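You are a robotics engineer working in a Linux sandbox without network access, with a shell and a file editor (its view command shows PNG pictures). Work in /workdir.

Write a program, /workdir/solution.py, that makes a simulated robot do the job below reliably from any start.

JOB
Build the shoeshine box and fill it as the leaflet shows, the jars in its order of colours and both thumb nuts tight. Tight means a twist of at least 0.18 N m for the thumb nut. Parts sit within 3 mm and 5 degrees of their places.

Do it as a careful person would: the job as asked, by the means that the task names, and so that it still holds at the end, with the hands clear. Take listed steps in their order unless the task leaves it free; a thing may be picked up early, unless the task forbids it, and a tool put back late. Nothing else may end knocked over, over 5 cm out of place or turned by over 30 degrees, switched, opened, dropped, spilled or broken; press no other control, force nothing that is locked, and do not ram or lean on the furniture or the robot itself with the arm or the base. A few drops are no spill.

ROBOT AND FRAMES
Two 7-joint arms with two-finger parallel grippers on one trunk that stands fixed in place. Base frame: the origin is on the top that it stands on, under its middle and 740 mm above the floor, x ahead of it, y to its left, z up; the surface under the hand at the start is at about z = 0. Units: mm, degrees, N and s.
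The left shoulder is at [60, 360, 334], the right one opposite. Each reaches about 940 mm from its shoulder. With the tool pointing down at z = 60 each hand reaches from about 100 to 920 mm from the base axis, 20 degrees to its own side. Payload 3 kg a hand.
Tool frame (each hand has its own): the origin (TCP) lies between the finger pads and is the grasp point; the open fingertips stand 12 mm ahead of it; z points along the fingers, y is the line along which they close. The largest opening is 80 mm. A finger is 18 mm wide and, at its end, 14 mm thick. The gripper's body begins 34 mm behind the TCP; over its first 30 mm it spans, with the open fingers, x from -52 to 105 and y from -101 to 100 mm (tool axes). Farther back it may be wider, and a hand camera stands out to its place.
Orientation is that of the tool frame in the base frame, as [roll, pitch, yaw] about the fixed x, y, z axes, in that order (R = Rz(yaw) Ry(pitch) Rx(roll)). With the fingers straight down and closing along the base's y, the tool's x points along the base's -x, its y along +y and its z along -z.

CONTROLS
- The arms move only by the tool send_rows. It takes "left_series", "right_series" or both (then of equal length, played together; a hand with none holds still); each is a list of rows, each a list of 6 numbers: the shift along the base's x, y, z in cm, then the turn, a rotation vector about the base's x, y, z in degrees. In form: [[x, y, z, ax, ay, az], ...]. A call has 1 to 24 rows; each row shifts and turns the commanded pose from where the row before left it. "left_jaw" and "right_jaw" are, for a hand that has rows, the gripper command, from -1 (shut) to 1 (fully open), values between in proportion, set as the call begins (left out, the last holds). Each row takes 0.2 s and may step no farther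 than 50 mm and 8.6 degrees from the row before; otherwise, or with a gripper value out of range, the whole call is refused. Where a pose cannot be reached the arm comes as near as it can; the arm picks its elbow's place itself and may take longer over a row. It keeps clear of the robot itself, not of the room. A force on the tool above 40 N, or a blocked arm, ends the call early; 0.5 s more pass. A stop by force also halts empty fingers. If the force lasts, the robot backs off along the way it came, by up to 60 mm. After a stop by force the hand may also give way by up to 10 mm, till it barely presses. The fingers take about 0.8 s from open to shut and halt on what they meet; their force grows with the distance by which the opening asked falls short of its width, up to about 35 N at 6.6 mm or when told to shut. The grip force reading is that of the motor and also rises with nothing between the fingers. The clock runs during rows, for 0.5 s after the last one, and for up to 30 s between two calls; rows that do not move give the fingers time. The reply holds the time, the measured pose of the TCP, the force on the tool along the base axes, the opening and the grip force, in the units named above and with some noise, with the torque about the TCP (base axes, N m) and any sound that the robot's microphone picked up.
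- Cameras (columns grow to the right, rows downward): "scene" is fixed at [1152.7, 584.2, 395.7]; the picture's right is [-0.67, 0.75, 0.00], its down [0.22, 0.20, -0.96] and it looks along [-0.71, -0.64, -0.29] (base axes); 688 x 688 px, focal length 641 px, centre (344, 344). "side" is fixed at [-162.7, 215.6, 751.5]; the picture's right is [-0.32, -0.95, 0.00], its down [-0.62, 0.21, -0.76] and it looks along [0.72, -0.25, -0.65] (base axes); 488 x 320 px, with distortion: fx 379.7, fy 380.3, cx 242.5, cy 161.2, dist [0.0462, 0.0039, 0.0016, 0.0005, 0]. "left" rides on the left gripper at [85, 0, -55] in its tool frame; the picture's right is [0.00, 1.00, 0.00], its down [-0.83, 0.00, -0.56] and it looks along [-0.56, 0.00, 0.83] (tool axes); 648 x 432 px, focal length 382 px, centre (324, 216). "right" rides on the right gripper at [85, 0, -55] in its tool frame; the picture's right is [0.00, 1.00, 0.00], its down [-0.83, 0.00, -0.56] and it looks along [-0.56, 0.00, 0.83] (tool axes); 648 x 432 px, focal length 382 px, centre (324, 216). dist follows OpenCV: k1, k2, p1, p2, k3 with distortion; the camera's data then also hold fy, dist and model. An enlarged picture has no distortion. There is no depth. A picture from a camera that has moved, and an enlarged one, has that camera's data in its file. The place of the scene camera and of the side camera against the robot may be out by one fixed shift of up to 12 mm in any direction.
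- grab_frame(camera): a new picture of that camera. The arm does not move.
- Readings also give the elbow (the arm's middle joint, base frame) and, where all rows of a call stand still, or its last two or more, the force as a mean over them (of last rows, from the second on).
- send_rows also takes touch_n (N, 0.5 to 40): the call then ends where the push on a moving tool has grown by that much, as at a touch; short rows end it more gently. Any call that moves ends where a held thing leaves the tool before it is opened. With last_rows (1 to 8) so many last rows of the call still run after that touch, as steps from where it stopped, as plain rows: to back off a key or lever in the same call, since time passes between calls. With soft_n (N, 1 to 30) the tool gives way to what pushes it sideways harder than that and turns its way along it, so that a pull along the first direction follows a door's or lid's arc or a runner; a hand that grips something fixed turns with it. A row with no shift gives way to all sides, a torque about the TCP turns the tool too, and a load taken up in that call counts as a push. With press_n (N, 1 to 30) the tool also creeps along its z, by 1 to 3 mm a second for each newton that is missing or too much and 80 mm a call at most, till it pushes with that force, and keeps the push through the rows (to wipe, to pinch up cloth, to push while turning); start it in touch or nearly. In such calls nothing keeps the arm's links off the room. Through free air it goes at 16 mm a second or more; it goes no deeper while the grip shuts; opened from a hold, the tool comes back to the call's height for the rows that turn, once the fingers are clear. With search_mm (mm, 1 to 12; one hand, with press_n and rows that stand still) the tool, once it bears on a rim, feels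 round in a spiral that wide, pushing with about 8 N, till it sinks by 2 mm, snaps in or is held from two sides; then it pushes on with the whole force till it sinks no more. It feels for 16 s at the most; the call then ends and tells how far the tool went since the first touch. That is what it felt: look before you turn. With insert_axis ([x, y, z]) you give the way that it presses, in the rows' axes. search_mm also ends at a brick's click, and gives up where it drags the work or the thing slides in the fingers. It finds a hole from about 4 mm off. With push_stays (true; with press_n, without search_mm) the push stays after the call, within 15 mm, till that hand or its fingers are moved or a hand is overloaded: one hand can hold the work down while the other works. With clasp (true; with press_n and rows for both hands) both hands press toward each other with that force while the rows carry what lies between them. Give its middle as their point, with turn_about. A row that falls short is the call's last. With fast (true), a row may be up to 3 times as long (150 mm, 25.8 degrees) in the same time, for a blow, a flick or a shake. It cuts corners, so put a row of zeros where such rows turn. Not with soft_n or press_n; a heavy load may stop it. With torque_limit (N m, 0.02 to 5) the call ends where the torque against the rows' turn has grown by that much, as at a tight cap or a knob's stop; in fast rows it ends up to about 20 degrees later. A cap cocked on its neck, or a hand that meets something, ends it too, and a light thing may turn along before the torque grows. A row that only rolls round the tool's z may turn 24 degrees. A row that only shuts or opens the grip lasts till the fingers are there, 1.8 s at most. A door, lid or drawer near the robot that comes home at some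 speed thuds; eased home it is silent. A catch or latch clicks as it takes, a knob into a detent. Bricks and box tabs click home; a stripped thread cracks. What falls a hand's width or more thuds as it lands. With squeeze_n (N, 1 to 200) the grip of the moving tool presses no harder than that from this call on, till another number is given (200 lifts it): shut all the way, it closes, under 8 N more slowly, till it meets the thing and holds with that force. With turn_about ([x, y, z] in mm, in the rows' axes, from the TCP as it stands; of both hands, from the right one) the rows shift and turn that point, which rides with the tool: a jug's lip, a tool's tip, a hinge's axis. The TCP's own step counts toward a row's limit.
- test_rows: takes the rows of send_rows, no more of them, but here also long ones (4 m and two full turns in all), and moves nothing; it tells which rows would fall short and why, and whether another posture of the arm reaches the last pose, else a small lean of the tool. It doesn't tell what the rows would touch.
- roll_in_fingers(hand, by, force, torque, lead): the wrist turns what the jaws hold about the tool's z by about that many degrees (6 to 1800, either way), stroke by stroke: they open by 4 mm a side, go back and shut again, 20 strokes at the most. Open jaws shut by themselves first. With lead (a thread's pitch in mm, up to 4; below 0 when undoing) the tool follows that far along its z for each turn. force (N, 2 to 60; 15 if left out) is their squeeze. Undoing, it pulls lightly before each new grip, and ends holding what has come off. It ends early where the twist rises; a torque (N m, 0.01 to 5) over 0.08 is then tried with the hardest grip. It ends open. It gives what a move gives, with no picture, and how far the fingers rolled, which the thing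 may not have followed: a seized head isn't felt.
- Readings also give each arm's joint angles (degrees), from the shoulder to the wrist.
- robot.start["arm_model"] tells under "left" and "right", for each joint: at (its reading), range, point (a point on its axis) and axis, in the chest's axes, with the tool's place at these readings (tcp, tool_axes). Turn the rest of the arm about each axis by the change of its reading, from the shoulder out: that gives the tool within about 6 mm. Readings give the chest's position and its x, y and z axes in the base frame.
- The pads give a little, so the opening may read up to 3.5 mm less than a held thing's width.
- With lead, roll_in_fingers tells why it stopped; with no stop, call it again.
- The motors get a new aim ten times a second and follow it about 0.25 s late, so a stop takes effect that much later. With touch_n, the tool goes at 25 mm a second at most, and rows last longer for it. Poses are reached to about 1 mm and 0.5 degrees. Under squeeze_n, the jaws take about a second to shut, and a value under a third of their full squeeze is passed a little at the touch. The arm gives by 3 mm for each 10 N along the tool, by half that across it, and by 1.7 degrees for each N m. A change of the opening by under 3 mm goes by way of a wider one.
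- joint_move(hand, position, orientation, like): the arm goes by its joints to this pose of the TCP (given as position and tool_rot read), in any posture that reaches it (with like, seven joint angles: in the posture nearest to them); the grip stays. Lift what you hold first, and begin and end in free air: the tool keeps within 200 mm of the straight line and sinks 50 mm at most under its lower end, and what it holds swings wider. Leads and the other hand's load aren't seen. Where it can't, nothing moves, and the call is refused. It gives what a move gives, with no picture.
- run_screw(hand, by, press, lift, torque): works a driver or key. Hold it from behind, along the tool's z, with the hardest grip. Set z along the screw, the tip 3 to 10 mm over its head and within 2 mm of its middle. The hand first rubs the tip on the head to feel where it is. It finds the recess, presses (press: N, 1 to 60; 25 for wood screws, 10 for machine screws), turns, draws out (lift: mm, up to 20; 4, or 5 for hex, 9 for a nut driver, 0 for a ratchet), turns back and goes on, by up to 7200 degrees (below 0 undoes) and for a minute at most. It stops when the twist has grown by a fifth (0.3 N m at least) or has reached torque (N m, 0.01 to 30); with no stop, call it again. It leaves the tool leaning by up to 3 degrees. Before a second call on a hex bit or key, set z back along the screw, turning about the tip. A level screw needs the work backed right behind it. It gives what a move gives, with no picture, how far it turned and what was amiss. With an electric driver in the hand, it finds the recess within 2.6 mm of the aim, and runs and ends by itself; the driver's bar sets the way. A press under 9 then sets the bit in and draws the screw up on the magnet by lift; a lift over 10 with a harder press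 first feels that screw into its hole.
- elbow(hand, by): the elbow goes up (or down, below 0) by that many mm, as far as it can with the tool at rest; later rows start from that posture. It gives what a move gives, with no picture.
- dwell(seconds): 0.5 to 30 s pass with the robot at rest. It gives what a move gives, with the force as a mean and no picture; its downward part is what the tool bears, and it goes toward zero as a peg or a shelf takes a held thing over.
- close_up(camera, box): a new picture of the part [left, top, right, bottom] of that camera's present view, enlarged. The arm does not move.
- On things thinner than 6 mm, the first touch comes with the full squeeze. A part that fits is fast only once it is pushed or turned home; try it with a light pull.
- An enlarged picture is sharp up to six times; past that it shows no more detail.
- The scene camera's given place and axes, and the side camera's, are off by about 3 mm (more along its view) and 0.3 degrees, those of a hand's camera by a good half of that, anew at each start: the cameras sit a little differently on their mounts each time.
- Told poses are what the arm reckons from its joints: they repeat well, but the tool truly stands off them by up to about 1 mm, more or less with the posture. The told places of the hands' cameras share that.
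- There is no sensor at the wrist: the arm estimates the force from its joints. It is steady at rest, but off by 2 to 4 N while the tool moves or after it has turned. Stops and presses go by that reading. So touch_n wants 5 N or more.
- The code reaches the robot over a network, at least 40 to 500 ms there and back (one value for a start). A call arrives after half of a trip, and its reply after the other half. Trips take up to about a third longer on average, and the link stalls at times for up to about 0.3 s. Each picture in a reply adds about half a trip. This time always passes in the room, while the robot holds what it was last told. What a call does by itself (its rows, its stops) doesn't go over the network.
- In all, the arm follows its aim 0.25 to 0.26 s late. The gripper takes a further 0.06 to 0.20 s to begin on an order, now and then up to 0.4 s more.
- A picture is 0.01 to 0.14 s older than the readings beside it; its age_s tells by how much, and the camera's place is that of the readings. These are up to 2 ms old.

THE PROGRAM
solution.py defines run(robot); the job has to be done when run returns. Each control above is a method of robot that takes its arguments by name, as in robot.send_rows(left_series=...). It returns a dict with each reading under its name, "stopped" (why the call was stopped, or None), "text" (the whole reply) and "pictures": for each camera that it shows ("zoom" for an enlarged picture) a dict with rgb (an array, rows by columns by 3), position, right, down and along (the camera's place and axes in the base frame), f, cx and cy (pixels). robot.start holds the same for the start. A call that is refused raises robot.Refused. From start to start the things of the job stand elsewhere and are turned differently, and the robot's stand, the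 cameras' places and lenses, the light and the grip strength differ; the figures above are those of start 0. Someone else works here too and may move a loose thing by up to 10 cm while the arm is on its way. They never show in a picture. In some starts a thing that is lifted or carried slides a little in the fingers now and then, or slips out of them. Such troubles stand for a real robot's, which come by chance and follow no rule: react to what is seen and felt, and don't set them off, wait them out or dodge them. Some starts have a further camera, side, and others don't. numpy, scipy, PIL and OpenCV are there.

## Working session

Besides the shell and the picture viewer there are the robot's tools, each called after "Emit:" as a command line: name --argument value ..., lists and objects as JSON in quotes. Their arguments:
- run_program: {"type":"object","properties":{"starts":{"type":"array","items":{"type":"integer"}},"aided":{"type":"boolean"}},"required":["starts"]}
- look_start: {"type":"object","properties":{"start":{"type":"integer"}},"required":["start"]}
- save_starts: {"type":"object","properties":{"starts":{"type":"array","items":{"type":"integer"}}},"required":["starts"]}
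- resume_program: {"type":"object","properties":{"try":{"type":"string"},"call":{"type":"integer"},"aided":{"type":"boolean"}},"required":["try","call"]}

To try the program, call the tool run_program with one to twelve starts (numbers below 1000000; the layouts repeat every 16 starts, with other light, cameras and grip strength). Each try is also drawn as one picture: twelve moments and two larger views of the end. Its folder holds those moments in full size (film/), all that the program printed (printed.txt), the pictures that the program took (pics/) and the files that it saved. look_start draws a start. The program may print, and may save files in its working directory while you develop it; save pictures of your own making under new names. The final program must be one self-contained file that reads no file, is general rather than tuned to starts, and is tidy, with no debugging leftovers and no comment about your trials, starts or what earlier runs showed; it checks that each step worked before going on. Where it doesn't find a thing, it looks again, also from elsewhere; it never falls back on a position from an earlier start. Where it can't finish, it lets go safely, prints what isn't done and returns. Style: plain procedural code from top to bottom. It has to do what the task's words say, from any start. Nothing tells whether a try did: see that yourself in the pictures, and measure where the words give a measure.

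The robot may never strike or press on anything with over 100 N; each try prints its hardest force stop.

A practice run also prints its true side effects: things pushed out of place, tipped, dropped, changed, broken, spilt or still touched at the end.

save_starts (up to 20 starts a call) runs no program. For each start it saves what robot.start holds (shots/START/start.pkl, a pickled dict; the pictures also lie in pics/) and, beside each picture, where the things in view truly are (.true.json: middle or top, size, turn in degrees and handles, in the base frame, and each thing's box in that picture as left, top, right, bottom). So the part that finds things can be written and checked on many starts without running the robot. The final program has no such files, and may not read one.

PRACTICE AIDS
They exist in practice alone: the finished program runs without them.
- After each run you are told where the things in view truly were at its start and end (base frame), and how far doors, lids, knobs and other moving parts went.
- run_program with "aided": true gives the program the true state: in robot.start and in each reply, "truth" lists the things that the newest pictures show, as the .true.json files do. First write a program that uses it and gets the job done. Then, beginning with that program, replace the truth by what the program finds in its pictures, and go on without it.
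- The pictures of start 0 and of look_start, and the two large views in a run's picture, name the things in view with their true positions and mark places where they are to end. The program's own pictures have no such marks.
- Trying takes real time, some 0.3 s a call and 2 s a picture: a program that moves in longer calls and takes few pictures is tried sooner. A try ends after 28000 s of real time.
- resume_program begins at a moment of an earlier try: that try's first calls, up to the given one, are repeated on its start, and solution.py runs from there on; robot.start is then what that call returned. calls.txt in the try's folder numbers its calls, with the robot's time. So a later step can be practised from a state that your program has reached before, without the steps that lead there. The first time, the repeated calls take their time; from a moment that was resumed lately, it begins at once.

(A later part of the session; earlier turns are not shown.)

```bash
cd /workdir/dev; wc -l *.py; cat p5_job.py
```

```text
   16 dbg.py
   81 hook.py
   27 meas.py
   48 off.py
  124 p1_shapes.py
   87 p1b_models.py
  216 p2_fit.py
  142 p3_find.py
  178 p4_move.py
  381 p5_job.py
   12 rep.py
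    8 show.py
   13 t2.py
   29 t_brush.py
   17 t_col.py
   15 t_daub.py
   20 t_find.py
   24 t_mount.py
   12 t_plan.py
   11 tr.py
    1 x1.py
    4 x_short.py
 1466 total
# ---------------------------------------------------------------- the kit

def grips(width, wide, loose, z, xs=(0,), ys=(0,), yaws=(0,), tilts=(0,), slants=(0,)):
    """Poses of the tool on a part, best first, with the openings that hold it, take it and let it go.

    With a slant the hand comes leaning to one side, and the part rocks into line as the fingers shut.
    """
    return [{"pose": shift(x, y, z) @ pointing_down(yaw, tilt), "width": width, "wide": wide, "loose": loose,
             "approach": shift(x, y, z) @ turn(x=slant) @ pointing_down(yaw, tilt)}
            for slant, x, y, yaw, tilt in product(slants, xs, ys, yaws, tilts)]


def handling(rest, turns, entry=0, stop=0, span=0, choices=()):
    """What handling a kind of part needs.

    rest: its height as laid out; turns: how many turns about its upright leave it the same;
    entry, stop: how far above its seat it enters its place and is let go; span: how far out its fitting ends lie.
    """
    return {"rest": rest, "turns": [turn(z=360 * k / turns) for k in range(turns)], "grips": choices,
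            "entry": entry, "stop": stop, "ends": lattice((-span, span), (0,), (0,))}


KINDS = {
    "frame": handling(0, 2),
    "leaflet": handling(2, 1),
    "jar holder": handling(9, 2, 10, 0, 104, grips(56, 68, 64, 15, [28]) + grips(24, 38, 32, 16, [34, -34], yaws=[90])),
    "brush holder": handling(9, 2, 10, 0, 104, grips(56, 67, 59, 18, [33]) + grips(7, 22, 14, 18, [20], [24.5, -24.5])),
    "jar": handling(9, 24, 16, 0, 0, grips(45, 60, 52, 33, tilts=[0, 20])),
    "dauber": handling(9, 24, 16, 0, 0, grips(24.6, 42, 36, 84)),
    "brush": handling(9, 2, 16, 0, 55, grips(40, 56, 47, 32.5, [0, 20, -20], tilts=[15, 0, 30], slants=[0, 12, -12])),
    "end panel": handling(9, 2, 56, 0, 70, grips(6, 24, 14, 104, [-20], tilts=[25])),
    "side panel": handling(9, 2, 56, 10, 124, grips(6, 24, 9.5, 40, [48], tilts=[20])),
    "top bar": handling(17, 2, 26, 0, 112, grips(44, 58, 58, 9, [20, -20, 55, -55], tilts=[20])),
    "nut": handling(9, 12, 14, 7, 0, grips(26, 38, 38, 14.5, yaws=[15])),
    "footrest": handling(12, 1, 10.5, 0, 35, grips(36, 52, 52, 27, [-18], yaws=[0, 180])),
}
# Where each hand looks first, and for what: name, kind and paint.
LOOKOUTS = [
    ("left", 510, 230, [("jar holder", "jar holder", "wood"), ("brush holder", "brush holder", "wood"),
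                        ("black jar", "jar", "black"), ("red jar", "jar", "red"), ("blue jar", "jar", "blue"),
                        ("brush", "brush", "pale wood"),
                        ("first dauber", "dauber", "bristle"), ("second dauber", "dauber", "bristle")]),
    ("left", 350, 60, [("leaflet", "leaflet", "paper")]),
    ("right", 480, -110, [("frame", "frame", "wood")]),
    ("right", 510, -410, [("top bar", "top bar", "wood"), ("footrest", "footrest", "iron"),
                          ("first nut", "nut", "brass"), ("second nut", "nut", "brass"),
                          ("first side panel", "side panel", "dark wood"),
                          ("second side panel", "side panel", "dark wood"),
                          ("first end panel", "end panel", "dark wood"),
                          ("second end panel", "end panel", "dark wood")]),
]
COLOURS = ("black", "red", "blue")
PLAN_DISCS = carry(turn(x=LEAFLET_SLOPE), lattice((99.5, 126.5, 153.5), (31,), (0,)))

# How far things may be off when they are fitted: three shifts and three turns.
LYING = (4, 4, 3, 0.3, 0.3, 3)
LEANING = (3, 3, 3, 1.5, 1.5, 2)
HELD = (2, 0.5, 2, 0.5, 3, 0.7)
SEATED = (1.5, 1.5, 1.5, 0.7, 0.7, 0.7)
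FRAME = (2, 2, 1, 0.2, 0.2, 0.5)
SCENE = (2, 2, 2, 0.1, 0.1, 0.1)
FOUND = 0.35    # the least likeness from afar
SEEN = 0.4      # from near by
FAINT = 0.27    # and between the fingers


def steps_for(colours):
    """The leaflet's steps: each part's name and its place on the frame."""
    return [("jar holder", shift(0, -36, 14)), ("brush holder", shift(0, 36, 14)),
            *[(colour + " jar", shift(x, -36, 14)) for colour, x in zip(colours, (-68, 0, 68))],
            ("brush", shift(0, 36, 14)), ("first dauber", shift(-85, 36, 14)), ("second dauber", shift(85, 36, 14)),
            ("first end panel", shift(129, 0, 14) @ turn(z=90)), ("second end panel", shift(-129, 0, 14) @ turn(z=90)),
            ("first side panel", shift(0, 75, 14)), ("second side panel", shift(0, -75, 14)),
            ("top bar", shift(0, 0, 136)),
            ("first nut", shift(112, 0, 148)), ("second nut", shift(-112, 0, 148)),
            ("footrest", shift(0, 0, 137.5))]


def kind_of(name):
    return KINDS[things[name]["kind"]]


# ---------------------------------------------------------------- finding things

def search(views, name, x, y, reach):
    """Looks for a thing around a place in the views and tells whether it is there."""
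    radius = min(length(shape_of(name)["corners"][:, :2]).max(), 120)
    yaws = np.arange(0, 360 / len(kind_of(name)["turns"]), np.degrees(5 / radius))
    poses = [shift(x, y, kind_of(name)["rest"]) @ turn(z=yaw) for yaw in yaws]
    offsets = lattice(np.arange(-reach, reach, 4), np.arange(-reach, reach, 4), (0,))
    return settle_on_best(views, name, scan(views, name, poses, offsets, 2, 6), LYING, 6) > FOUND


def free_hand(y):
    """The hand that is best placed to work there, and holds nothing."""
    def cost(hand):
        load = sum(thing["on"] == hand for thing in things.values())
        return 1e4 * load + abs(y + 80 - PARKED[hand][1, 3]) + 280 * is_parked(hand)
    return min(HANDS, key=cost)


def locate(robot, name):
    """Looks for a thing where it was last, then around there, then over the rest of the table."""
    attach(name, None)
    last = pose_of(name)
    places = [last[:2, 3] + step for step in ((0, 0), (0, 130), (0, -130))] + [lookout[1:3] for lookout in LOOKOUTS]
    for x, y in np.clip(places, (340, -420), (640, 400)):
        hand = free_hand(y)
        park(robot, other_hand(hand))
        if search(look_over(robot, hand, x, y, 420), name, x, y, 180):
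            spins = [pose_of(name) @ spin for spin in kind_of(name)["turns"]]
            things[name]["pose"] = min(spins, key=lambda pose: length(difference(last, pose)[3:]))
            return True
        things[name]["pose"] = last
    return False


def read_colours(robot):
    """The order of the jars' colours in the leaflet's plan, or None."""
    x, y, _ = carry(pose_of("leaflet"), PLAN_DISCS[1])
    for distance in (340, 420):
        park(robot, other_hand(free_hand(y)))
        views = look_over(robot, free_hand(y), x + 70, y, distance)
        if settle_on_best(views, "leaflet", [pose_of("leaflet")], LYING, 6) > SEEN:
            for view in views:
                discs = colours_at(view, project(view, carry(pose_of("leaflet"), PLAN_DISCS))[0][None])[0]
                redness = (discs[:, 0] - discs[:, 2]) / discs.sum(axis=1)
                if np.diff(np.sort(redness)).min() > 0.08:
                    return [("blue", "black", "red")[rank] for rank in np.argsort(np.argsort(redness))]
        locate(robot, "leaflet")
    return None


def calibrate_scene(robot):
    """Finds the scene camera's true place from the things that the hands have found."""
    parts = [name for name in things if not things[name]["on"]]
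    view = zoom(robot, "scene", np.vstack([carry(pose_of(name), shape_of(name)["corners"]) for name in parts]))
    results = []
    for guess in lattice((-9, 0, 9), (-9, 0, 9), (0,)):
        mounts["scene"] = shift(*guess)
        fit([view], {"scene": (8, 8, 8, 0.3, 0.3, 0.3)}, 9)
        results.append((sum(support(view, name)[0] for name in parts), mounts["scene"]))
    mounts["scene"] = max(results, key=lambda result: result[0])[1]


def survey(robot):
    """Finds everything of the job. Returns what is missing, if anything is."""
    for hand, x, y, wanted in LOOKOUTS:
        park(robot, other_hand(hand))
        views = look_over(robot, hand, x, y, 450)
        if np.allclose(mounts[hand], np.eye(4)):
            calibrate_mount(robot, hand)
        for name, kind, paint in wanted:
            things[name] = {"kind": kind, "paint": paint, "on": None, "pose": shift(x, y)}
            if not search(views, name, x, y, 220):
                things[name]["pose"] = shift(x - 40, y)
                if not locate(robot, name):
                    return name
    if pose_of("frame")[:3, 0] @ pose_of("leaflet")[:3, 0] < 0:
        things["frame"]["pose"] = pose_of("frame") @ turn(z=180)
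    calibrate_scene(robot)
    return None


# ---------------------------------------------------------------- taking a part

def ease(hand, name, tool, width, obstacles):
    """How well the hand can work on a part at this pose: by the room around it and the turn of its wrist."""
    points = hand_model(width)["skin"]
    fingers, body = carry(tool, points[points[:, 2] > -33]), carry(tool, points[points[:, 2] <= -33])
    room = gap(obstacles, body, 14)
    pinch = min(distance_to(other, fingers).min() for other in things if other != name and things[other]["on"] != hand)
    twist = abs(difference(pointing_down(WRIST_MIDDLE[hand]), tool)[5])
    return room + 5 * min(room - 6, 0) + 5 * min(pinch + 1, 0) - twist / 30 - max(twist - 110, 0)


def plan_grip(hand, name, target, blocked):
    """The grip, and which of the part's like turns to take where it lies and where it goes.

    Poses of the tool at which it was blocked before are shunned.
    """
    kind, obstacles = kind_of(name), surroundings(hand, but=name)
    plans = []
    for rank, grip in enumerate(kind["grips"]):
        tools = [pose_of(name) @ spin @ grip["approach"] for spin in kind["turns"]]
        here = [ease(hand, name, tool, grip["wide"] + 6, obstacles)
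                - sum(max(30 - length(difference(tool, other)) / 2, 0) for other in blocked) for tool in tools]
        there = [ease(hand, name, shift(z=kind["stop"]) @ target @ spin @ grip["pose"], grip["loose"], obstacles)
                 for spin in kind["turns"]]
        plans.append((max(here) + max(there) - 3 * rank ** 0.4, grip,
                      kind["turns"][np.argmax(here)], kind["turns"][np.argmax(there)]))
    return max(plans, key=lambda plan: plan[0])[1:]


def levelled(pose):
    return shift(*pose[:3, 3]) @ turn(z=heading(pose))


def holds(hand, name):
    width = things[name]["grip"]["width"]
    return abs(opening(hand) - width) < 3 + 0.15 * width


def take(robot, hand, name, blocked):
    """Measures the part from two sides, grips it and lifts it. Tells whether that worked."""
    grip = things[name]["grip"]
    cross_over(robot, hand, shift(z=130) @ pose_of(name) @ grip["approach"] @ shift(y=40), **jaw(hand, grip["wide"]))
    views = [snap(robot, hand)]
    travel(robot, hand, shift(z=45) @ pose_of(name) @ grip["approach"])
    views.append(snap(robot, hand))
    guesses = [shift(*guess) @ pose_of(name) for guess in lattice((-5, 0, 5), (-5, 0, 5), (0,))]
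    if settle_on_best(views, name, guesses, LYING if lean(pose_of(name)) < 1.5 else LEANING, 6) < SEEN:
        return False
    goal = pose_of(name) @ grip["approach"]
    move(robot, hand, [shift(z=25) @ goal, goal], 5, touch_n=10)
    if tool_pose(hand)[2, 3] > goal[2, 3] + 4:
        blocked.append(goal)
    elif settle_on_best([snap(robot, hand)], name, [pose_of(name)], LYING, 4) > FAINT:
        trim(robot, hand, goal, lattice((-30, 30), (0,), (0,)), 1.2)
        set_jaws(robot, hand, 0)
        if holds(hand, name):
            things[name].update(on=hand, pose=inverse(grip["pose"]))
            lift(robot, hand, 30, 8)
            if holds(hand, name):
                return True
    let_go(robot, hand, name, None)
    return False


def let_go(robot, hand, name, carrier):
    set_jaws(robot, hand, max(things[name]["grip"]["loose"], opening(hand)))
    attach(name, carrier)
    lift(robot, hand, 45, 15)


# ---------------------------------------------------------------- putting a part in its place

def frame_support(view):
    """The share of the edges of the frame and the parts on it that the view bears out, and their length."""
    scores, extents = np.array([support(view, name) for name in things if "frame" in (name, things[name]["on"])]).T
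    return (scores @ extents + 30) / (extents.sum() + 30), extents.sum()


def measure(robot, hand, name, guesses, spread):
    """Measures a part against the frame with the hand's camera and the scene camera.

    Returns its likeness, or None if the frame isn't where it was.
    """
    corners = np.vstack([carry(pose_of(thing), shape_of(thing)["corners"]) for thing in ("frame", name)])
    views = [snap(robot, hand), zoom(robot, "scene", corners)]
    fit(views[1:], {"frame": (2, 2, 0.1, 0.05, 0.05, 0.5)}, 6)
    if frame_support(views[1])[0] < SEEN:
        return None
    both = {"frame": FRAME, "scene": SCENE} if frame_support(views[0])[1] > 350 else {}
    if both:
        things["frame"]["pose"] = at_height(levelled(pose_of("frame")), 0.5 * pose_of("frame")[2, 3])
        fit(views, both, 4)
    settle_on_best(views, name, guesses, spread, 5)
    fit(views, {name: spread, **both}, 2)
    return likeness(views, name)


def held_spread(name):
    """HELD, which is in the tool's axes, in the axes of the part."""
    return np.sqrt(np.reshape(HELD, (2, 3)) ** 2 @ things[name]["pose"][:3, :3] ** 2).ravel()


def slid_poses(hand, name):
    """How a part may have slid and turned between the pads."""
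    return [shift(z=z) @ tool_pose(hand) @ shift(x) @ turn(y=angle) @ things[name]["pose"]
            for z, x, angle in product((0, -6, -12, -18), (0, -7, 7), (0, -6, 6))]


def lower(robot, hand, depth, sway=0.0):
    """Goes down till it touches; with a sway, slowly and feeling round."""
    count = int(depth / (0.7 if sway else 2.5)) + 1
    phases = np.linspace(0, 2 * np.pi * np.ceil(count / 6), count + 1)
    sways = sway * np.sin(np.linspace(0, np.pi, count + 1)).clip(0, 0.5) * 2
    way = np.zeros((count + 1, 6))
    way[:, [0, 1, 5]] = sways[:, None] * np.column_stack([np.cos(phases), np.sin(phases), 0.6 * np.sin(1.5 * phases)])
    way[:, 2] = np.linspace(0, -depth, count + 1)
    return send(robot, hand, np.diff(way, axis=0), touch_n=10)


def put(robot, hand, name, place):
    """Carries the held part to its place and lowers it in. Tells whether it went in."""
    entry, stop, ends = (kind_of(name)[key] for key in ("entry", "stop", "ends"))
    inside, tries = stop if entry < 20 else entry - 8, 0

    def goal(height):
        return shift(z=height) @ pose_of("frame") @ place @ inverse(things[name]["pose"])

    def heights():
        return carry(inverse(pose_of("frame") @ place) @ pose_of(name), ends)[:, 2]

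    cross_over(robot, hand, goal(entry + 20))
    for _ in range(14):
        score = measure(robot, hand, name, slid_poses(hand, name), held_spread(name)) if holds(hand, name) else 0
        if score is None and locate(robot, "frame"):
            park(robot, other_hand(hand))
            cross_over(robot, hand, goal(entry + 20))
        elif not score or not holds(hand, name):
            return False
        elif tries and heights().max() < inside + 3.5:
            for _ in range(2):
                if heights().mean() > stop + 1.5:
                    lower(robot, hand, heights().mean() - stop + 2)
            return True
        elif length(difference(tool_pose(hand), goal(entry + 6))) > 5:
            move(robot, hand, [goal(max(heights().mean(), entry + 8)), goal(entry + 6)], 12)
        else:
            move(robot, hand, [goal(entry + 2)])
            trim(robot, hand, goal(entry + 2), carry(things[name]["pose"], ends), 0.7)
            lower(robot, hand, heights().mean() - inside + 2, min(0.8 * tries, 1.6))
            tries += 1
    return False


def tighten(robot, hand):
    """Runs the held nut down its rod and tells whether it came to the twist asked for."""
    wrist = readings[hand + "_joint angles"][6]
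    for _ in range(6):
        stopped = note(robot.roll_in_fingers(hand=hand, by=1800, lead=1.25, torque=0.27))["stopped"]
        if stopped:
            break
    lift(robot, hand, 30, 15)
    send(robot, hand, [(0, 0, 0, 0, 0, (readings[hand + "_joint angles"][6] - wrist) / 24)] * 24)
    return "twist" in (stopped or "")


def sits(name, place):
    """Whether a part on the frame is at its place."""
    pose = inverse(place) @ things[name]["pose"]
    middle = shape_of(name)["corners"].mean(axis=0)
    return length(carry(pose, middle) - middle) < 3 and carry(pose, kind_of(name)["ends"])[:, 2].max() < 4.5 > lean(pose)


def install(robot, name, place):
    """Brings a part to its place, over again if it is gone, slips or sits badly. Tells whether it is there."""
    blocked = []
    for _ in range(5):
        hand = free_hand(pose_of(name)[1, 3])
        park(robot, other_hand(hand))
        grip, here, there = plan_grip(hand, name, pose_of("frame") @ place, blocked)
        things[name].update(grip=grip, pose=things[name]["pose"] @ here)
        score = 0
        if take(robot, hand, name, blocked):
            if put(robot, hand, name, place @ there):
                attach(name, "frame")
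                fast = things[name]["kind"] != "nut" or tighten(robot, hand)
                let_go(robot, hand, name, "frame")
                cross_over(robot, hand, tool_pose(hand) @ shift(y=40))
                score = measure(robot, hand, name, [pose_of("frame") @ place @ there, pose_of(name)], SEATED) or 0
                if score > SEEN and sits(name, place @ there) and fast:
                    return True
            elif holds(hand, name):
                return False
        if score < SEEN and not locate(robot, name):
            return False
    return False


def begin(robot):
    for store in (things, mounts, readings):
        store.clear()
    note(robot.start)
    mounts.update({camera: np.eye(4) for camera in (*HANDS, "scene")})
    things.update({hand + " hand": {"kind": "hand", "on": hand, "pose": np.eye(4)} for hand in HANDS})


def run(robot):
    begin(robot)
    missing = survey(robot)
    colours = None if missing else read_colours(robot)
    print(missing, colours)
    for name, place in steps_for(colours):
        if not install(robot, name, place):
            print("Not done:", name)
            break
    for hand in HANDS:
        park(robot, hand)
```

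```bash
cd /workdir/dev; cat p4_move.py
```

```text
# ---------------------------------------------------------------- moving

WRIST_MIDDLE = {"left": 100.0, "right": 260.0}
LOWEST_WAY = 68.0   # clears the racks and stands, and the jars wherever they may have been put


def pointing_down(yaw, tilt=0.0):
    """The tool pointing down with its camera toward yaw; tilt swings the camera's view toward straight down."""
    return turn(z=yaw) @ turn(x=180) @ turn(y=tilt)


PARKED = {"left": shift(400, 480, 380) @ pointing_down(150), "right": shift(450, -450, 380) @ pointing_down(230)}


def note(reply):
    readings.update({key: value for key, value in reply.items() if key != "pictures"})
    return reply


def as_row(step):
    return (np.asarray(step) * [0.1, 0.1, 0.1, 1, 1, 1]).tolist()


def send(robot, hand, steps, **options):
    """Sends steps (mm and degrees) to one arm and tells why they were stopped, if they were."""
    rows = [as_row(step) for step in steps]
    for first in range(0, len(rows), 24):
        stopped = note(robot.send_rows(**{hand + "_series": rows[first:first + 24]}, **options))["stopped"]
        if stopped:
            return stopped
    return None


def between(hand, start, end, shares):
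    """Poses on the straight way between two, with the wrist turning through the middle of its range."""
    middle = pointing_down(WRIST_MIDDLE[hand])
    first, last = difference(middle, start), difference(middle, end)
    steps = [first + share * (last - first) for share in shares]
    return [shift(*step[:3]) @ turn(*step[3:]) @ middle for step in steps]


def move(robot, hand, goals, stride=40.0, **options):
    """Takes the tool through the poses, by at most stride mm a row."""
    path = [tool_pose(hand)]
    for goal in goals:
        halfway = difference(path[-1], between(hand, path[-1], goal, [0.5])[0])
        count = int(max(2 * length(halfway[:3]) / stride, 2 * length(halfway[3:]) / 8)) + 1
        sizes = np.array([0.4] + [1] * count + [0.4] if count > 1 else [1])
        path += between(hand, path[-1], goal, np.cumsum(sizes) / sizes.sum())
    return send(robot, hand, [difference(a, b) for a, b in zip(path, path[1:])], **options)


def trim(robot, hand, goal, points, tolerance):
    """Corrects the tool till these points (tool frame) are within the tolerance of where the goal puts them."""
    for _ in range(4):
        if length((carry(tool_pose(hand), points) - carry(goal, points)) * [1, 1, 0.3]).max() < tolerance:
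            return
        send(robot, hand, [0.6 * difference(tool_pose(hand), goal).clip(-4, 4)])


def jaw(hand, width):
    return {hand + "_jaw": float(np.clip(width / 40 - 1, -1, 1))}


def set_jaws(robot, hand, width):
    send(robot, hand, [np.zeros(6)] * 2, **jaw(hand, width))


def surroundings(hand, but=None):
    """The faces of everything that doesn't move with this hand."""
    return cKDTree(np.vstack([carry(pose_of(name), shape_of(name)["skin"]) for name in things
                              if name != but and things[name]["on"] != hand]), balanced_tree=False)


def gap(obstacles, points, enough):
    return min(obstacles.query(points, distance_upper_bound=enough)[0].min(), enough)


def at_height(pose, height):
    return shift(z=height - pose[2, 3]) @ pose


def cross_over(robot, hand, goal, **options):
    """Goes up and across to above the goal, as low as the things on the way allow."""
    start, obstacles = tool_pose(hand), surroundings(hand)
    load = np.vstack([carry(thing["pose"], shape_of(name)["skin"][::3]) for name, thing in things.items()
                      if thing["on"] == hand])
    way = between(hand, start, goal, np.linspace(0, 1, int(length(difference(start, goal)) / 15) + 2))
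    swept = np.vstack([carry(at_height(pose, 0), load) for pose in way])
    height = max(start[2, 3], goal[2, 3], LOWEST_WAY - swept[:, 2].min())
    while height < 400 and gap(obstacles, swept + [0, 0, height], 18) < 18:
        height += 15
    return move(robot, hand, [at_height(start, height), at_height(goal, height)], **options)


def travel(robot, hand, goal, **options):
    stopped = cross_over(robot, hand, goal, **options)
    return stopped or (move(robot, hand, [goal]) if tool_pose(hand)[2, 3] > goal[2, 3] + 5 else None)


def lift(robot, hand, height, stride):
    return move(robot, hand, [shift(z=height) @ tool_pose(hand)], stride)


def in_reach(robot, hand, goal):
    way = between(hand, tool_pose(hand), goal, (0, 0.5, 1))
    rows = [as_row(difference(a, b)) for a, b in zip(way, way[1:])]
    return "row 2" not in robot.test_rows(**{hand + "_series": rows})["text"]


def is_parked(hand):
    return length(difference(tool_pose(hand), PARKED[hand])) < 30


def park(robot, hand):
    if not is_parked(hand):
        travel(robot, hand, PARKED[hand])


def other_hand(hand):
    return HANDS[hand == "left"]


# ---------------------------------------------------------------- looking

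CAMERA_PLACE = np.array([85.0, 0.0, -55.0])
CAMERA_SLANT = 34.15


def snap(robot, camera):
    return make_view(note(robot.grab_frame(camera=camera))["pictures"][camera], camera)


def zoom(robot, camera, points):
    """An enlarged picture that just takes in the points."""
    whole = make_view(robot.start["pictures"][camera], camera)
    if camera in HANDS:
        whole["told"] = tool_pose(camera) @ shift(*CAMERA_PLACE) @ turn(y=-CAMERA_SLANT) @ turn(z=90)
    full = np.array(whole["image"].shape[1::-1])
    pixels = project(whole, points)[0].clip(0, full)
    size = full * np.clip(((np.ptp(pixels, axis=0) + 16) / full).max(), 1 / 6, 1)
    corner = ((pixels.min(0) + pixels.max(0) - size) / 2).clip(0, full - size)
    box = [int(round(value)) for value in (*corner, *(corner + size))]
    return make_view(note(robot.close_up(camera=camera, box=box))["pictures"]["zoom"], camera)


def look_over(robot, hand, x, y, distance):
    """Two pictures of a place on the table, from above and a little to either side."""
    views = []
    for side in (1, -1):
        camera = shift(x, y) @ turn(x=7 * side, y=8 * side) @ shift(z=distance)
        for yaw in (180, WRIST_MIDDLE[hand], 2 * WRIST_MIDDLE[hand] - 180):
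            tool = camera @ pointing_down(yaw, CAMERA_SLANT) @ shift(*-CAMERA_PLACE)
            if in_reach(robot, hand, tool):
                travel(robot, hand, tool, **jaw(hand, 80))
                break
        views.append(snap(robot, hand))
    return views


def calibrate_mount(robot, hand):
    """Finds how the camera sits on the hand from where it shows the open fingers."""
    name = hand + " hand"
    pads = [lattice((-9, 9), (side * 37, side * 62), (-10, 14)) for side in (-1, 1)]
    views = [zoom(robot, hand, carry(tool_pose(hand), pad)) for pad in pads]
    results = []
    for guess in lattice((-2, 2), (-3, 0, 3), (0,)):
        things[name]["pose"] = shift(*guess)
        fit(views, {name: (3, 3, 3, 0.08, 0.08, 0.08)}, 5)
        results.append((min(support(view, name, 0.2)[0] for view in views), things[name]["pose"]))
    score, pose = max(results, key=lambda result: result[0])
    things[name]["pose"] = np.eye(4)
    if score > 0.5:
        seat = inverse(views[0]["tools"][hand]) @ views[0]["told"]
        mounts[hand] = inverse(seat) @ inverse(pose) @ seat
    return score > 0.5
```

```bash
cd /workdir/dev; cat p1_shapes.py p1b_models.py p2_fit.py
```

```text
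"""Builds the shoeshine box and fills it as its leaflet shows.

Every part is found and measured by fitting a wire model of it to the edges in
the cameras' pictures. Poses are 4 x 4 matrices; units are mm, degrees and N.
"""
from functools import lru_cache
from itertools import product

import cv2
import numpy as np
from scipy.spatial import ConvexHull, cKDTree
from scipy.spatial.transform import Rotation

HANDS = ("left", "right")


# ---------------------------------------------------------------- poses

def shift(x=0.0, y=0.0, z=0.0):
    pose = np.eye(4)
    pose[:3, 3] = x, y, z
    return pose


def turn(x=0.0, y=0.0, z=0.0):
    pose = np.eye(4)
    pose[:3, :3] = Rotation.from_rotvec([x, y, z], degrees=True).as_matrix()
    return pose


def inverse(pose):
    return np.linalg.inv(pose)


def carry(pose, points):
    points = np.asarray(points, float)
    return (points.reshape(-1, 3) @ pose[:3, :3].T + pose[:3, 3]).reshape(points.shape)


def difference(start, end):
    """The shift and the rotation vector that lead from one pose to another."""
    spin = Rotation.from_matrix(end[:3, :3] @ start[:3, :3].T).as_rotvec(degrees=True)
    return np.concatenate([end[:3, 3] - start[:3, 3], spin])


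def length(vector):
    return np.linalg.norm(vector, axis=-1)


def heading(pose):
    return np.degrees(np.arctan2(pose[1, 0], pose[0, 0]))


def lean(pose):
    return np.degrees(np.arccos(np.clip(pose[2, 2], -1, 1)))


# ---------------------------------------------------------------- wire models
# A piece is (lines, tubes, solids): straight edges, upright cylinders whose
# outline depends on the view, and the corners of convex bodies that hide things.

def loop(outline, z):
    corners = [(x, y, z) for x, y in outline]
    return list(zip(corners, corners[1:] + corners[:1])), [], []


def circle(x, y, radius, sides=32):
    angles = np.arange(sides) * 2 * np.pi / sides
    return [(x + radius * np.cos(a), y + radius * np.sin(a)) for a in angles]


def rectangle(x0, x1, y0, y1):
    return [(x0, y0), (x1, y0), (x1, y1), (x0, y1)]


def bulk(outline, z0, z1):
    return [], [], [[(x, y, z) for x, y in outline for z in (z0, z1)]]


def prism(outline, z0, z1):
    uprights = [((x, y, z0), (x, y, z1)) for x, y in outline]
    return loop(outline, z0)[0] + loop(outline, z1)[0] + uprights, [], bulk(outline, z0, z1)[2]


def tube(x, y, radius, z0, z1):
    return [], [(x, y, radius, z0, z1)], bulk(circle(x, y, radius, 20), z0, z1)[2]


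def stood_up(piece, angle):
    lines, _, solids = piece
    return list(carry(turn(x=angle), lines)), [], [carry(turn(x=angle), s) for s in solids]


def skin(corners):
    """Points some 3 mm apart on the faces of a convex body."""
    points = []
    for a, b, c in corners[ConvexHull(corners).simplices]:
        u, v = np.meshgrid(*(np.linspace(0, 1, int(length(side) / 3) + 2) for side in (b - a, c - a)))
        inside = u + v <= 1
        points.append(a + np.outer(u[inside], b - a) + np.outer(v[inside], c - a))
    points = np.vstack(points)
    return points[np.unique((points // 3) @ [1, 1e3, 1e6], return_index=True)[1]]


def sample(lines):
    """Points under 1 mm apart on straight lines, with their directions and the lengths that they stand for."""
    starts, ends = np.array(lines, float).reshape(-1, 2, 3).transpose(1, 0, 2)
    sizes = length(ends - starts)
    counts = (sizes / 0.83).astype(int) + 1
    line = np.repeat(np.arange(len(sizes)), counts)
    shares = (np.cumsum(counts)[line] - np.arange(len(line)) - 0.5) / counts[line]
    runs = (ends - starts)[line]
    return ends[line] - shares[:, None] * runs, runs / sizes[line, None], (sizes / counts)[line]


def model(pieces, rounded=None):
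    """Joins pieces; rounded is a convex body without edges that shows only its outline."""
    solids = [np.array(solid, float) for piece in pieces for solid in piece[2]]
    return {"edges": sample([line for piece in pieces for line in piece[0]]),
            "tubes": [t for piece in pieces for t in piece[1]], "rounded": rounded,
            "solids": [np.unique(ConvexHull(s).equations.round(4), axis=0) for s in solids],
            "corners": np.vstack(solids), "skin": np.vstack([skin(solid) for solid in solids])}


def frame_model():
    post = [(0, 0), (22, 0), (22, 7.55), (15, 7.55), (15, 14.35), (22, 14.35),
            (22, 22), (14.35, 22), (14.35, 15), (7.55, 15), (7.55, 22), (0, 22)]
    blocks = [(0, 22, 0, 7.55), (0, 7.55, 0, 22), (0, 15, 0, 15), (14.35, 22, 14.35, 22)]
    pieces = [prism(rectangle(-140, 140, -86, 86), 0, 13.2)]
    for sx in (-1, 1):
        pieces += [tube(sx * 112, 0, 3, 14, 160), loop(circle(sx * 112, 0, 3), 147)]
        for sy in (-1, 1):
            outlines = [[(sx * (140 - x), sy * (86 - y)) for x, y in outline]
                        for outline in [post] + [rectangle(*block) for block in blocks]]
            pieces += [tube(sx * 104, sy * 36, 3, 14, 22), (prism(outlines[0], 14, 70)[0], [], [])]
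            pieces += [bulk(outline, 14, 70) for outline in outlines[1:]]
    return model(pieces)


def plate_model(half_length, half_width, height, holes, pockets=()):
    outlines = [circle(x, 0, radius) for x, radius in holes] + list(pockets)
    return model([prism(rectangle(-half_length, half_length, -half_width, half_width), 0, height)]
                 + [loop(outline, height) for outline in outlines])


def brush_model():
    angles = np.radians([90 * quarter + a for quarter in range(4) for a in np.linspace(0.01, 89.99, 6)])
    ways = np.column_stack([np.cos(angles), np.sin(angles)])
    middles = np.sign(ways) * (48.4, 6)
    back = np.array([(x, y, z) for z, radius in ((22, 13), (23, 14), (34, 14), (37, 13.5), (39.2, 12), (40, 10))
                     for x, y in middles + radius * ways])
    return model([([], [], [back]), bulk(middles + 10 * ways, 0, 22)], back)


def dauber_model():
    tuft = np.array([(x, y, z) for radius, z in ((10.3, 86.3), (11.5, 101.5)) for x, y in circle(0, 0, radius, 24)])
    return model([tube(0, 0, 5.8, 0, 78), loop(circle(0, 0, 5.8), 0.3), tube(0, 0, 12.4, 78, 86),
                  loop(circle(0, 0, 12.4), 78), loop(circle(0, 0, 12.4), 86), ([], [], [tuft])], tuft)


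def footrest_model():
    half = [(-72, 0), (-66, 15), (-57, 20), (-48, 21), (-18, 16.2), (30, 27.7), (54, 24), (66, 13.5)]
    sole = half + [(72, 0)] + [(x, -y) for x, y in half[:0:-1]]
    ribs = [(-62.3, 14), (-53.7, 17), (-45, 17), (-36.3, 15.5), (3.9, 17.7), (12.9, 19.8),
            (21.9, 22), (30.9, 23.8), (39.9, 22.7), (48.9, 21.3), (57.9, 17.3)]
    pieces = [loop(sole, 31.25), loop(sole, 23.2)]
    pieces += [loop(rectangle(x - 1.25, x + 1.25, -y, y), 32) for x, y in ribs]
    for side in (-1, 1):
        pieces += [bulk([(x, y) for x, y in sole if side * (x + 18) >= 0], 23.2, 31.25),
                   tube(35 * side, 0, 8.5, 10.5, 24), tube(35 * side, 0, 3.8, 0, 10.5)]
    return model(pieces)


@lru_cache(maxsize=64)
def hand_model(width):
    pieces = [bulk(rectangle(-21, 21, -101, 101), -100, -34), bulk(rectangle(-53, -29, -18, 18), -80, -43),
              bulk(rectangle(70, 110, -13, 13), -80, -48), bulk(circle(0, 0, 50, 12), -220, -100)]
    edges = [[(8.7, 9.5, -5.5), (8.7, 9.5, 10)], [(8.7, 14.47, -5.5), (8.7, 14.3, 10)],
             [(8.7, 1, 10.05), (8.7, 9, 10.05)], [(8.7, 8.07, -5.5), (-8, 8.07, -5.5)],
             [(-8.7, 1, -5.5), (-8.7, 8, -5.5)], [(8.7, 15.86, -5.5), (10.5, 25.1, -22)]]
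    pad = bulk(rectangle(-8.7, 8.7, 0, 14.4), -5.5, 11.5)[2][0]
    shank = [(side * x, y, z) for side in (-1, 1) for x, y, z in
             [(8.7, 8.1, -5.5), (8.7, 15.8, -5.5), (10.5, 18, -22), (10.5, 25, -22), (10.5, 18, -34), (10.5, 25, -34)]]
    for side in (-1, 1):
        finger = np.diag([1, side, 1, 1]) @ shift(y=width / 2)
        pieces.append((list(carry(finger, edges)), [], [carry(finger, pad), carry(finger, shank)]))
    return model(pieces)


LEAFLET_SLOPE = 60.5
MODELS = {
    "frame": frame_model(),
    "jar holder": plate_model(114, 28, 16, [(-104, 3.25), (-68, 23.3), (0, 23.3), (68, 23.3), (104, 3.25)]),
    "brush holder": plate_model(114, 28, 16, [(-104, 3.25), (-85, 6.25), (85, 6.25), (104, 3.25)],
                                [rectangle(-63.5, 63.5, -21, 21)]),
    "top bar": plate_model(136, 22, 12, [(-112, 3.3), (-35, 4), (35, 4), (112, 3.3)]),
    "side panel": plate_model(123.8, 2.85, 50, []),
    "end panel": model([stood_up(prism([(-70.5, 0), (70.5, 0), (70.5, 59.5), (22.5, 122), (-22.5, 122),
                                        (-70.5, 59.5)], -2.85, 2.85), 90)]),
    "jar": model([tube(0, 0, 22.7, 0, 32), tube(0, 0, 22.5, 33, 47.4), loop(circle(0, 0, 22.5, 48), 47.4),
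                  loop(circle(0, 0, 22.7, 48), 8.6), loop(circle(0, 0, 22.7, 48), 27)]),
    "dauber": dauber_model(),
    "brush": brush_model(),
    "nut": model([prism(circle(0, 0, 13.45, 12), 5, 14), loop(circle(0, 0, 3), 14), tube(0, 0, 7, 0, 5)]),
    "footrest": footrest_model(),
    "leaflet": model([stood_up(piece, LEAFLET_SLOPE) for piece in (
        (loop(rectangle(-211, 211, 0, 299), 0)[0], [], bulk(rectangle(-211, 211, 0, 299), -3, 0)[2]),
        loop(rectangle(71, 182, 13.5, 81.5), 0))]),
}


# ---------------------------------------------------------------- what is known

things = {}     # name: its kind, what it is on (a hand, "frame" or None) and its pose on that
mounts = {}     # camera: how it truly sits, against its told place
readings = {}   # the newest readings of the robot


def tool_pose(hand):
    pose = shift(*readings[hand + "_position"])
    pose[:3, :3] = Rotation.from_euler("xyz", readings[hand + "_tool_rot"], degrees=True).as_matrix()
    return pose


def opening(hand):
    return readings[hand + "_gripper_width"]


def carrier_pose(carrier, view=None):
    if carrier in HANDS:
        return view["tools"][carrier] if view else tool_pose(carrier)
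    return things[carrier]["pose"] if carrier else np.eye(4)


def pose_of(name, view=None):
    """A thing's pose in the base frame, now or when the view was taken."""
    return carrier_pose(things[name]["on"], view) @ things[name]["pose"]


def shape_of(name, view=None):
    thing = things[name]
    if thing["kind"] == "hand":
        return hand_model(round(view["openings"][thing["on"]] if view else opening(thing["on"])))
    return MODELS[thing["kind"]]


def attach(name, carrier):
    """From now on the thing moves with that carrier."""
    things[name].update(pose=inverse(carrier_pose(carrier)) @ pose_of(name), on=carrier)


# ---------------------------------------------------------------- pictures

def make_view(picture, camera):
    told = shift(*picture["position"])
    told[:3, :3] = Rotation.from_matrix(np.column_stack([picture[k] for k in ("right", "down", "along")])).as_matrix()
    image = cv2.GaussianBlur(np.asarray(picture["rgb"], np.float32), (0, 0), 0.7)
    smooth = cv2.blur(image, (1, 7))
    return {"camera": camera, "image": image, "grain": np.median(length(smooth[:, 2:] - smooth[:, :-2])) / 2,
            "f": picture["f"], "centre": np.array([picture["cx"], picture["cy"]]) - 0.5, "told": told,
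            "tools": {hand: tool_pose(hand) for hand in HANDS}, "openings": {hand: opening(hand) for hand in HANDS}}


def eye_pose(view):
    return view["told"] @ mounts[view["camera"]]


def project(view, points):
    """Pixels and depths of points."""
    local = carry(inverse(eye_pose(view)), points)
    depth = np.maximum(local[..., 2], 1e-3)
    return view["centre"] + view["f"] * local[..., :2] / depth[..., None], depth


def in_picture(view, pixels, margin=3):
    inside = (pixels >= margin) & (pixels < np.array(view["image"].shape[1::-1]) - 1 - margin)
    return inside[..., 0] & inside[..., 1]


def colours_at(view, pixels):
    pixels = pixels.astype(np.float32)
    return cv2.remap(view["image"], pixels[..., 0], pixels[..., 1], cv2.INTER_LINEAR, borderMode=cv2.BORDER_REPLICATE)


def hidden(points, eye, shape, pose, margin):
    """Which points the shape, grown by the margin, hides from the eye."""
    points, eye = carry(inverse(pose), points), carry(inverse(pose), eye)
    result = np.zeros(len(points), bool)
    for planes in shape["solids"]:
        outside = points @ planes[:, :3].T + planes[:, 3] - margin
        slope = (eye - points) @ planes[:, :3].T + 1e-9
        crossing = -outside / slope
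        enters = np.where(slope < 0, crossing, 0).max(axis=1).clip(0)
        leaves = np.where(slope > 0, crossing, 1).min(axis=1)
        result |= (enters < leaves) & (leaves < 1)
    return result


def wire(shape, pose, eye):
    """Points, directions and lengths of a shape's edge samples, with its outlines as the eye sees them."""
    lines, local = [], carry(inverse(pose), eye)
    for x, y, radius, z0, z1 in shape["tubes"]:
        distance = np.hypot(local[0] - x, local[1] - y)
        if distance > radius:
            angles = np.arctan2(local[1] - y, local[0] - x) + np.array([-1, 1]) * np.arccos(radius / distance)
            lines += [[(x + radius * np.cos(a), y + radius * np.sin(a), z) for z in (z0, z1)] for a in angles]
    if shape["rounded"] is not None:
        rays = shape["rounded"] - local
        rays = rays @ np.linalg.svd(rays.mean(axis=0)[None])[2].T
        ring = shape["rounded"][ConvexHull(rays[:, 1:] / rays[:, :1]).vertices]
        lines += zip(ring, np.roll(ring, 1, axis=0))
    points, tangents, spans = map(np.concatenate, zip(shape["edges"], sample(lines)))
    return carry(pose, points), tangents @ pose[:3, :3].T, spans


def covered(view, points, name, by_itself):
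    """Which of a thing's points other things hide in the view."""
    pixels = project(view, points)[0]
    result = np.zeros(len(points), bool)
    for other in things:
        shape, pose = shape_of(other, view), pose_of(other, view)
        corners, depth = project(view, carry(pose, shape["corners"]))
        near = np.all((pixels > corners.min(0) - 9) & (pixels < corners.max(0) + 9), axis=1) | (depth.min() < 1)
        near &= ~result
        if near.any() and (by_itself or other != name):
            margin = -0.12 if other == name else 0.6 if things[other]["kind"] == "hand" else -0.3
            result[near] = hidden(points[near], eye_pose(view)[:3, 3], shape, pose, margin)
    return result


def visible_edges(view, name):
    """A thing's edge samples that the view shows, some five pixels apart."""
    points, tangents, spans = wire(shape_of(name, view), pose_of(name, view), eye_pose(view)[:3, 3])
    pixels, depth = project(view, points)
    along = project(view, points + 0.1 * tangents)[0] - pixels
    run = length(along) * 10 * spans
    index = np.flatnonzero((np.diff(np.cumsum(run) // 5, prepend=0) > 0) & in_picture(view, pixels) & (depth > 20))
    index = index[~covered(view, points[index], name, True)]
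    along = along[index] / length(along[index])[:, None]
    return {"points": points[index], "pixels": pixels[index], "along": along, "across": along[:, ::-1] * [1, -1],
            "scale": view["f"] / depth[index], "run": np.maximum(run[index], 5)}


def faintest(view, colours):
    """The change of colour a pixel below which grain and shading can pass for an edge."""
    return 0.4 + 2 * view["grain"] + 0.016 * colours.mean(axis=-1)


def edge_candidates(view, edges, reach):
    """Offsets (pixels) and strengths (0 to 1) of the picture's edges across each sample, within reach (mm)."""
    half = int(min(reach * edges["scale"].max(), 70)) + 4
    steps = np.arange(-half, half + 1)
    lines = edges["pixels"][:, None] + steps[:, None] * edges["across"][:, None]
    profile = np.mean([colours_at(view, lines + side * edges["along"][:, None]) for side in (-3, -1.5, 0, 1.5, 3)], 0)
    slope = length(profile[:, 2:] - profile[:, :-2]) / 2
    before, here, after = slope[:, :-2], slope[:, 1:-1], slope[:, 2:]
    offsets = steps[2:-2] + (0.5 * (after - before) / np.maximum(2 * here - before - after, 1e-6)).clip(-0.5, 0.5)
    contrast = here / faintest(view, profile[:, 2:-2])
    rival = cv2.dilate(here, np.ones((1, 9), np.uint8))
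    strength = contrast ** 3 / (1 + contrast ** 3) * (here / (rival + 1e-6)) ** 2
    strength *= (here >= before) & (here > after) & in_picture(view, lines[:, 2:-2], 1)
    return offsets, strength


def support(view, name, slack=0.5):
    """The share of a thing's visible edges that the picture bears out, and their length (mm)."""
    edges = visible_edges(view, name)
    if len(edges["points"]) < 4:
        return 0.0, 0.0
    offsets, strength = edge_candidates(view, edges, 2 * slack)
    width = np.hypot(slack * edges["scale"], 0.8)[:, None]
    found = (strength * np.exp(-0.5 * (offsets / width) ** 2)).max(axis=1)
    weights = edges["run"] / edges["scale"]
    return float(np.average(found, weights=weights)), float(weights.sum())


# ---------------------------------------------------------------- fitting models to pictures

def edge_equations(view, name, unknowns, reach):
    """How each unknown moves a thing's edge samples across the picture, and what lies there."""
    edges = visible_edges(view, name)
    if len(edges["points"]) < 3:
        return None
    slant = ((edges["pixels"] - view["centre"]) * edges["across"]).sum(axis=1) / view["f"]
    pull = edges["scale"][:, None] * np.column_stack([edges["across"], -slant]) @ eye_pose(view)[:3, :3].T
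    rows = np.zeros((len(pull), len(unknowns), 6))
    for column, mover in enumerate(unknowns):
        if mover in (name, things[name]["on"], view["camera"]):
            sign, axes = (1, pose_of(mover, view)) if mover in things else (-1, eye_pose(view))
            arm, force = carry(inverse(axes), edges["points"]), pull @ axes[:3, :3]
            rows[:, column] = sign * np.hstack([force, np.radians(np.cross(arm, force))])
    offsets, strength = edge_candidates(view, edges, reach)
    return {"rows": rows.reshape(len(pull), -1), "offsets": offsets, "strength": strength,
            "scale": edges["scale"], "share": edges["run"] / (12 * edges["scale"] + 15)}


def fit(views, spreads, reach):
    """Moves things (and the scene camera) till the wire models lie on the pictures' edges.

    spreads tells for each how far it may be off: three shifts and three turns, in its own axes.
    Returns how unsure each of these still is.
    """
    unknowns = list(spreads)
    names = [name for name, thing in things.items() if name in spreads or thing["on"] in spreads] or list(things)
    stiffness = 1 / np.concatenate([spreads[name] for name in unknowns]) ** 2
    total = np.zeros(len(stiffness))
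    for span in (reach, max(reach / 2.5, 1.0), 0.8):
        blocks = [edge_equations(view, name, unknowns, span) for view in views for name in names]
        step = np.zeros(len(total))
        for blur in np.geomspace(span / 2, max(span / 8, 0.15), 10):
            matrix, vector = np.diag(stiffness), -stiffness * total
            for block in filter(None, blocks):
                width = np.hypot(blur * block["scale"], 0.7)[:, None]
                miss = block["offsets"] - (block["rows"] @ step)[:, None]
                votes = block["strength"] * np.exp(-0.5 * (miss / width) ** 2)
                vote = votes.sum(axis=1) + 1e-9
                weight = vote / (vote + 0.25) * block["share"] / ((0.15 * block["scale"]) ** 2 + 0.35 ** 2)
                matrix += block["rows"].T @ (weight[:, None] * block["rows"])
                vector += block["rows"].T @ (weight * (votes * block["offsets"]).sum(axis=1) / vote)
            step = np.linalg.solve(matrix, vector)
        total += step
        for name, change in zip(unknowns, step.reshape(-1, 6)):
            store, key = (things[name], "pose") if name in things else (mounts, name)
            store[key] = store[key] @ shift(*change[:3]) @ turn(*change[3:])
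    return dict(zip(unknowns, np.sqrt(np.diag(np.linalg.inv(matrix))).reshape(-1, 6)))
```

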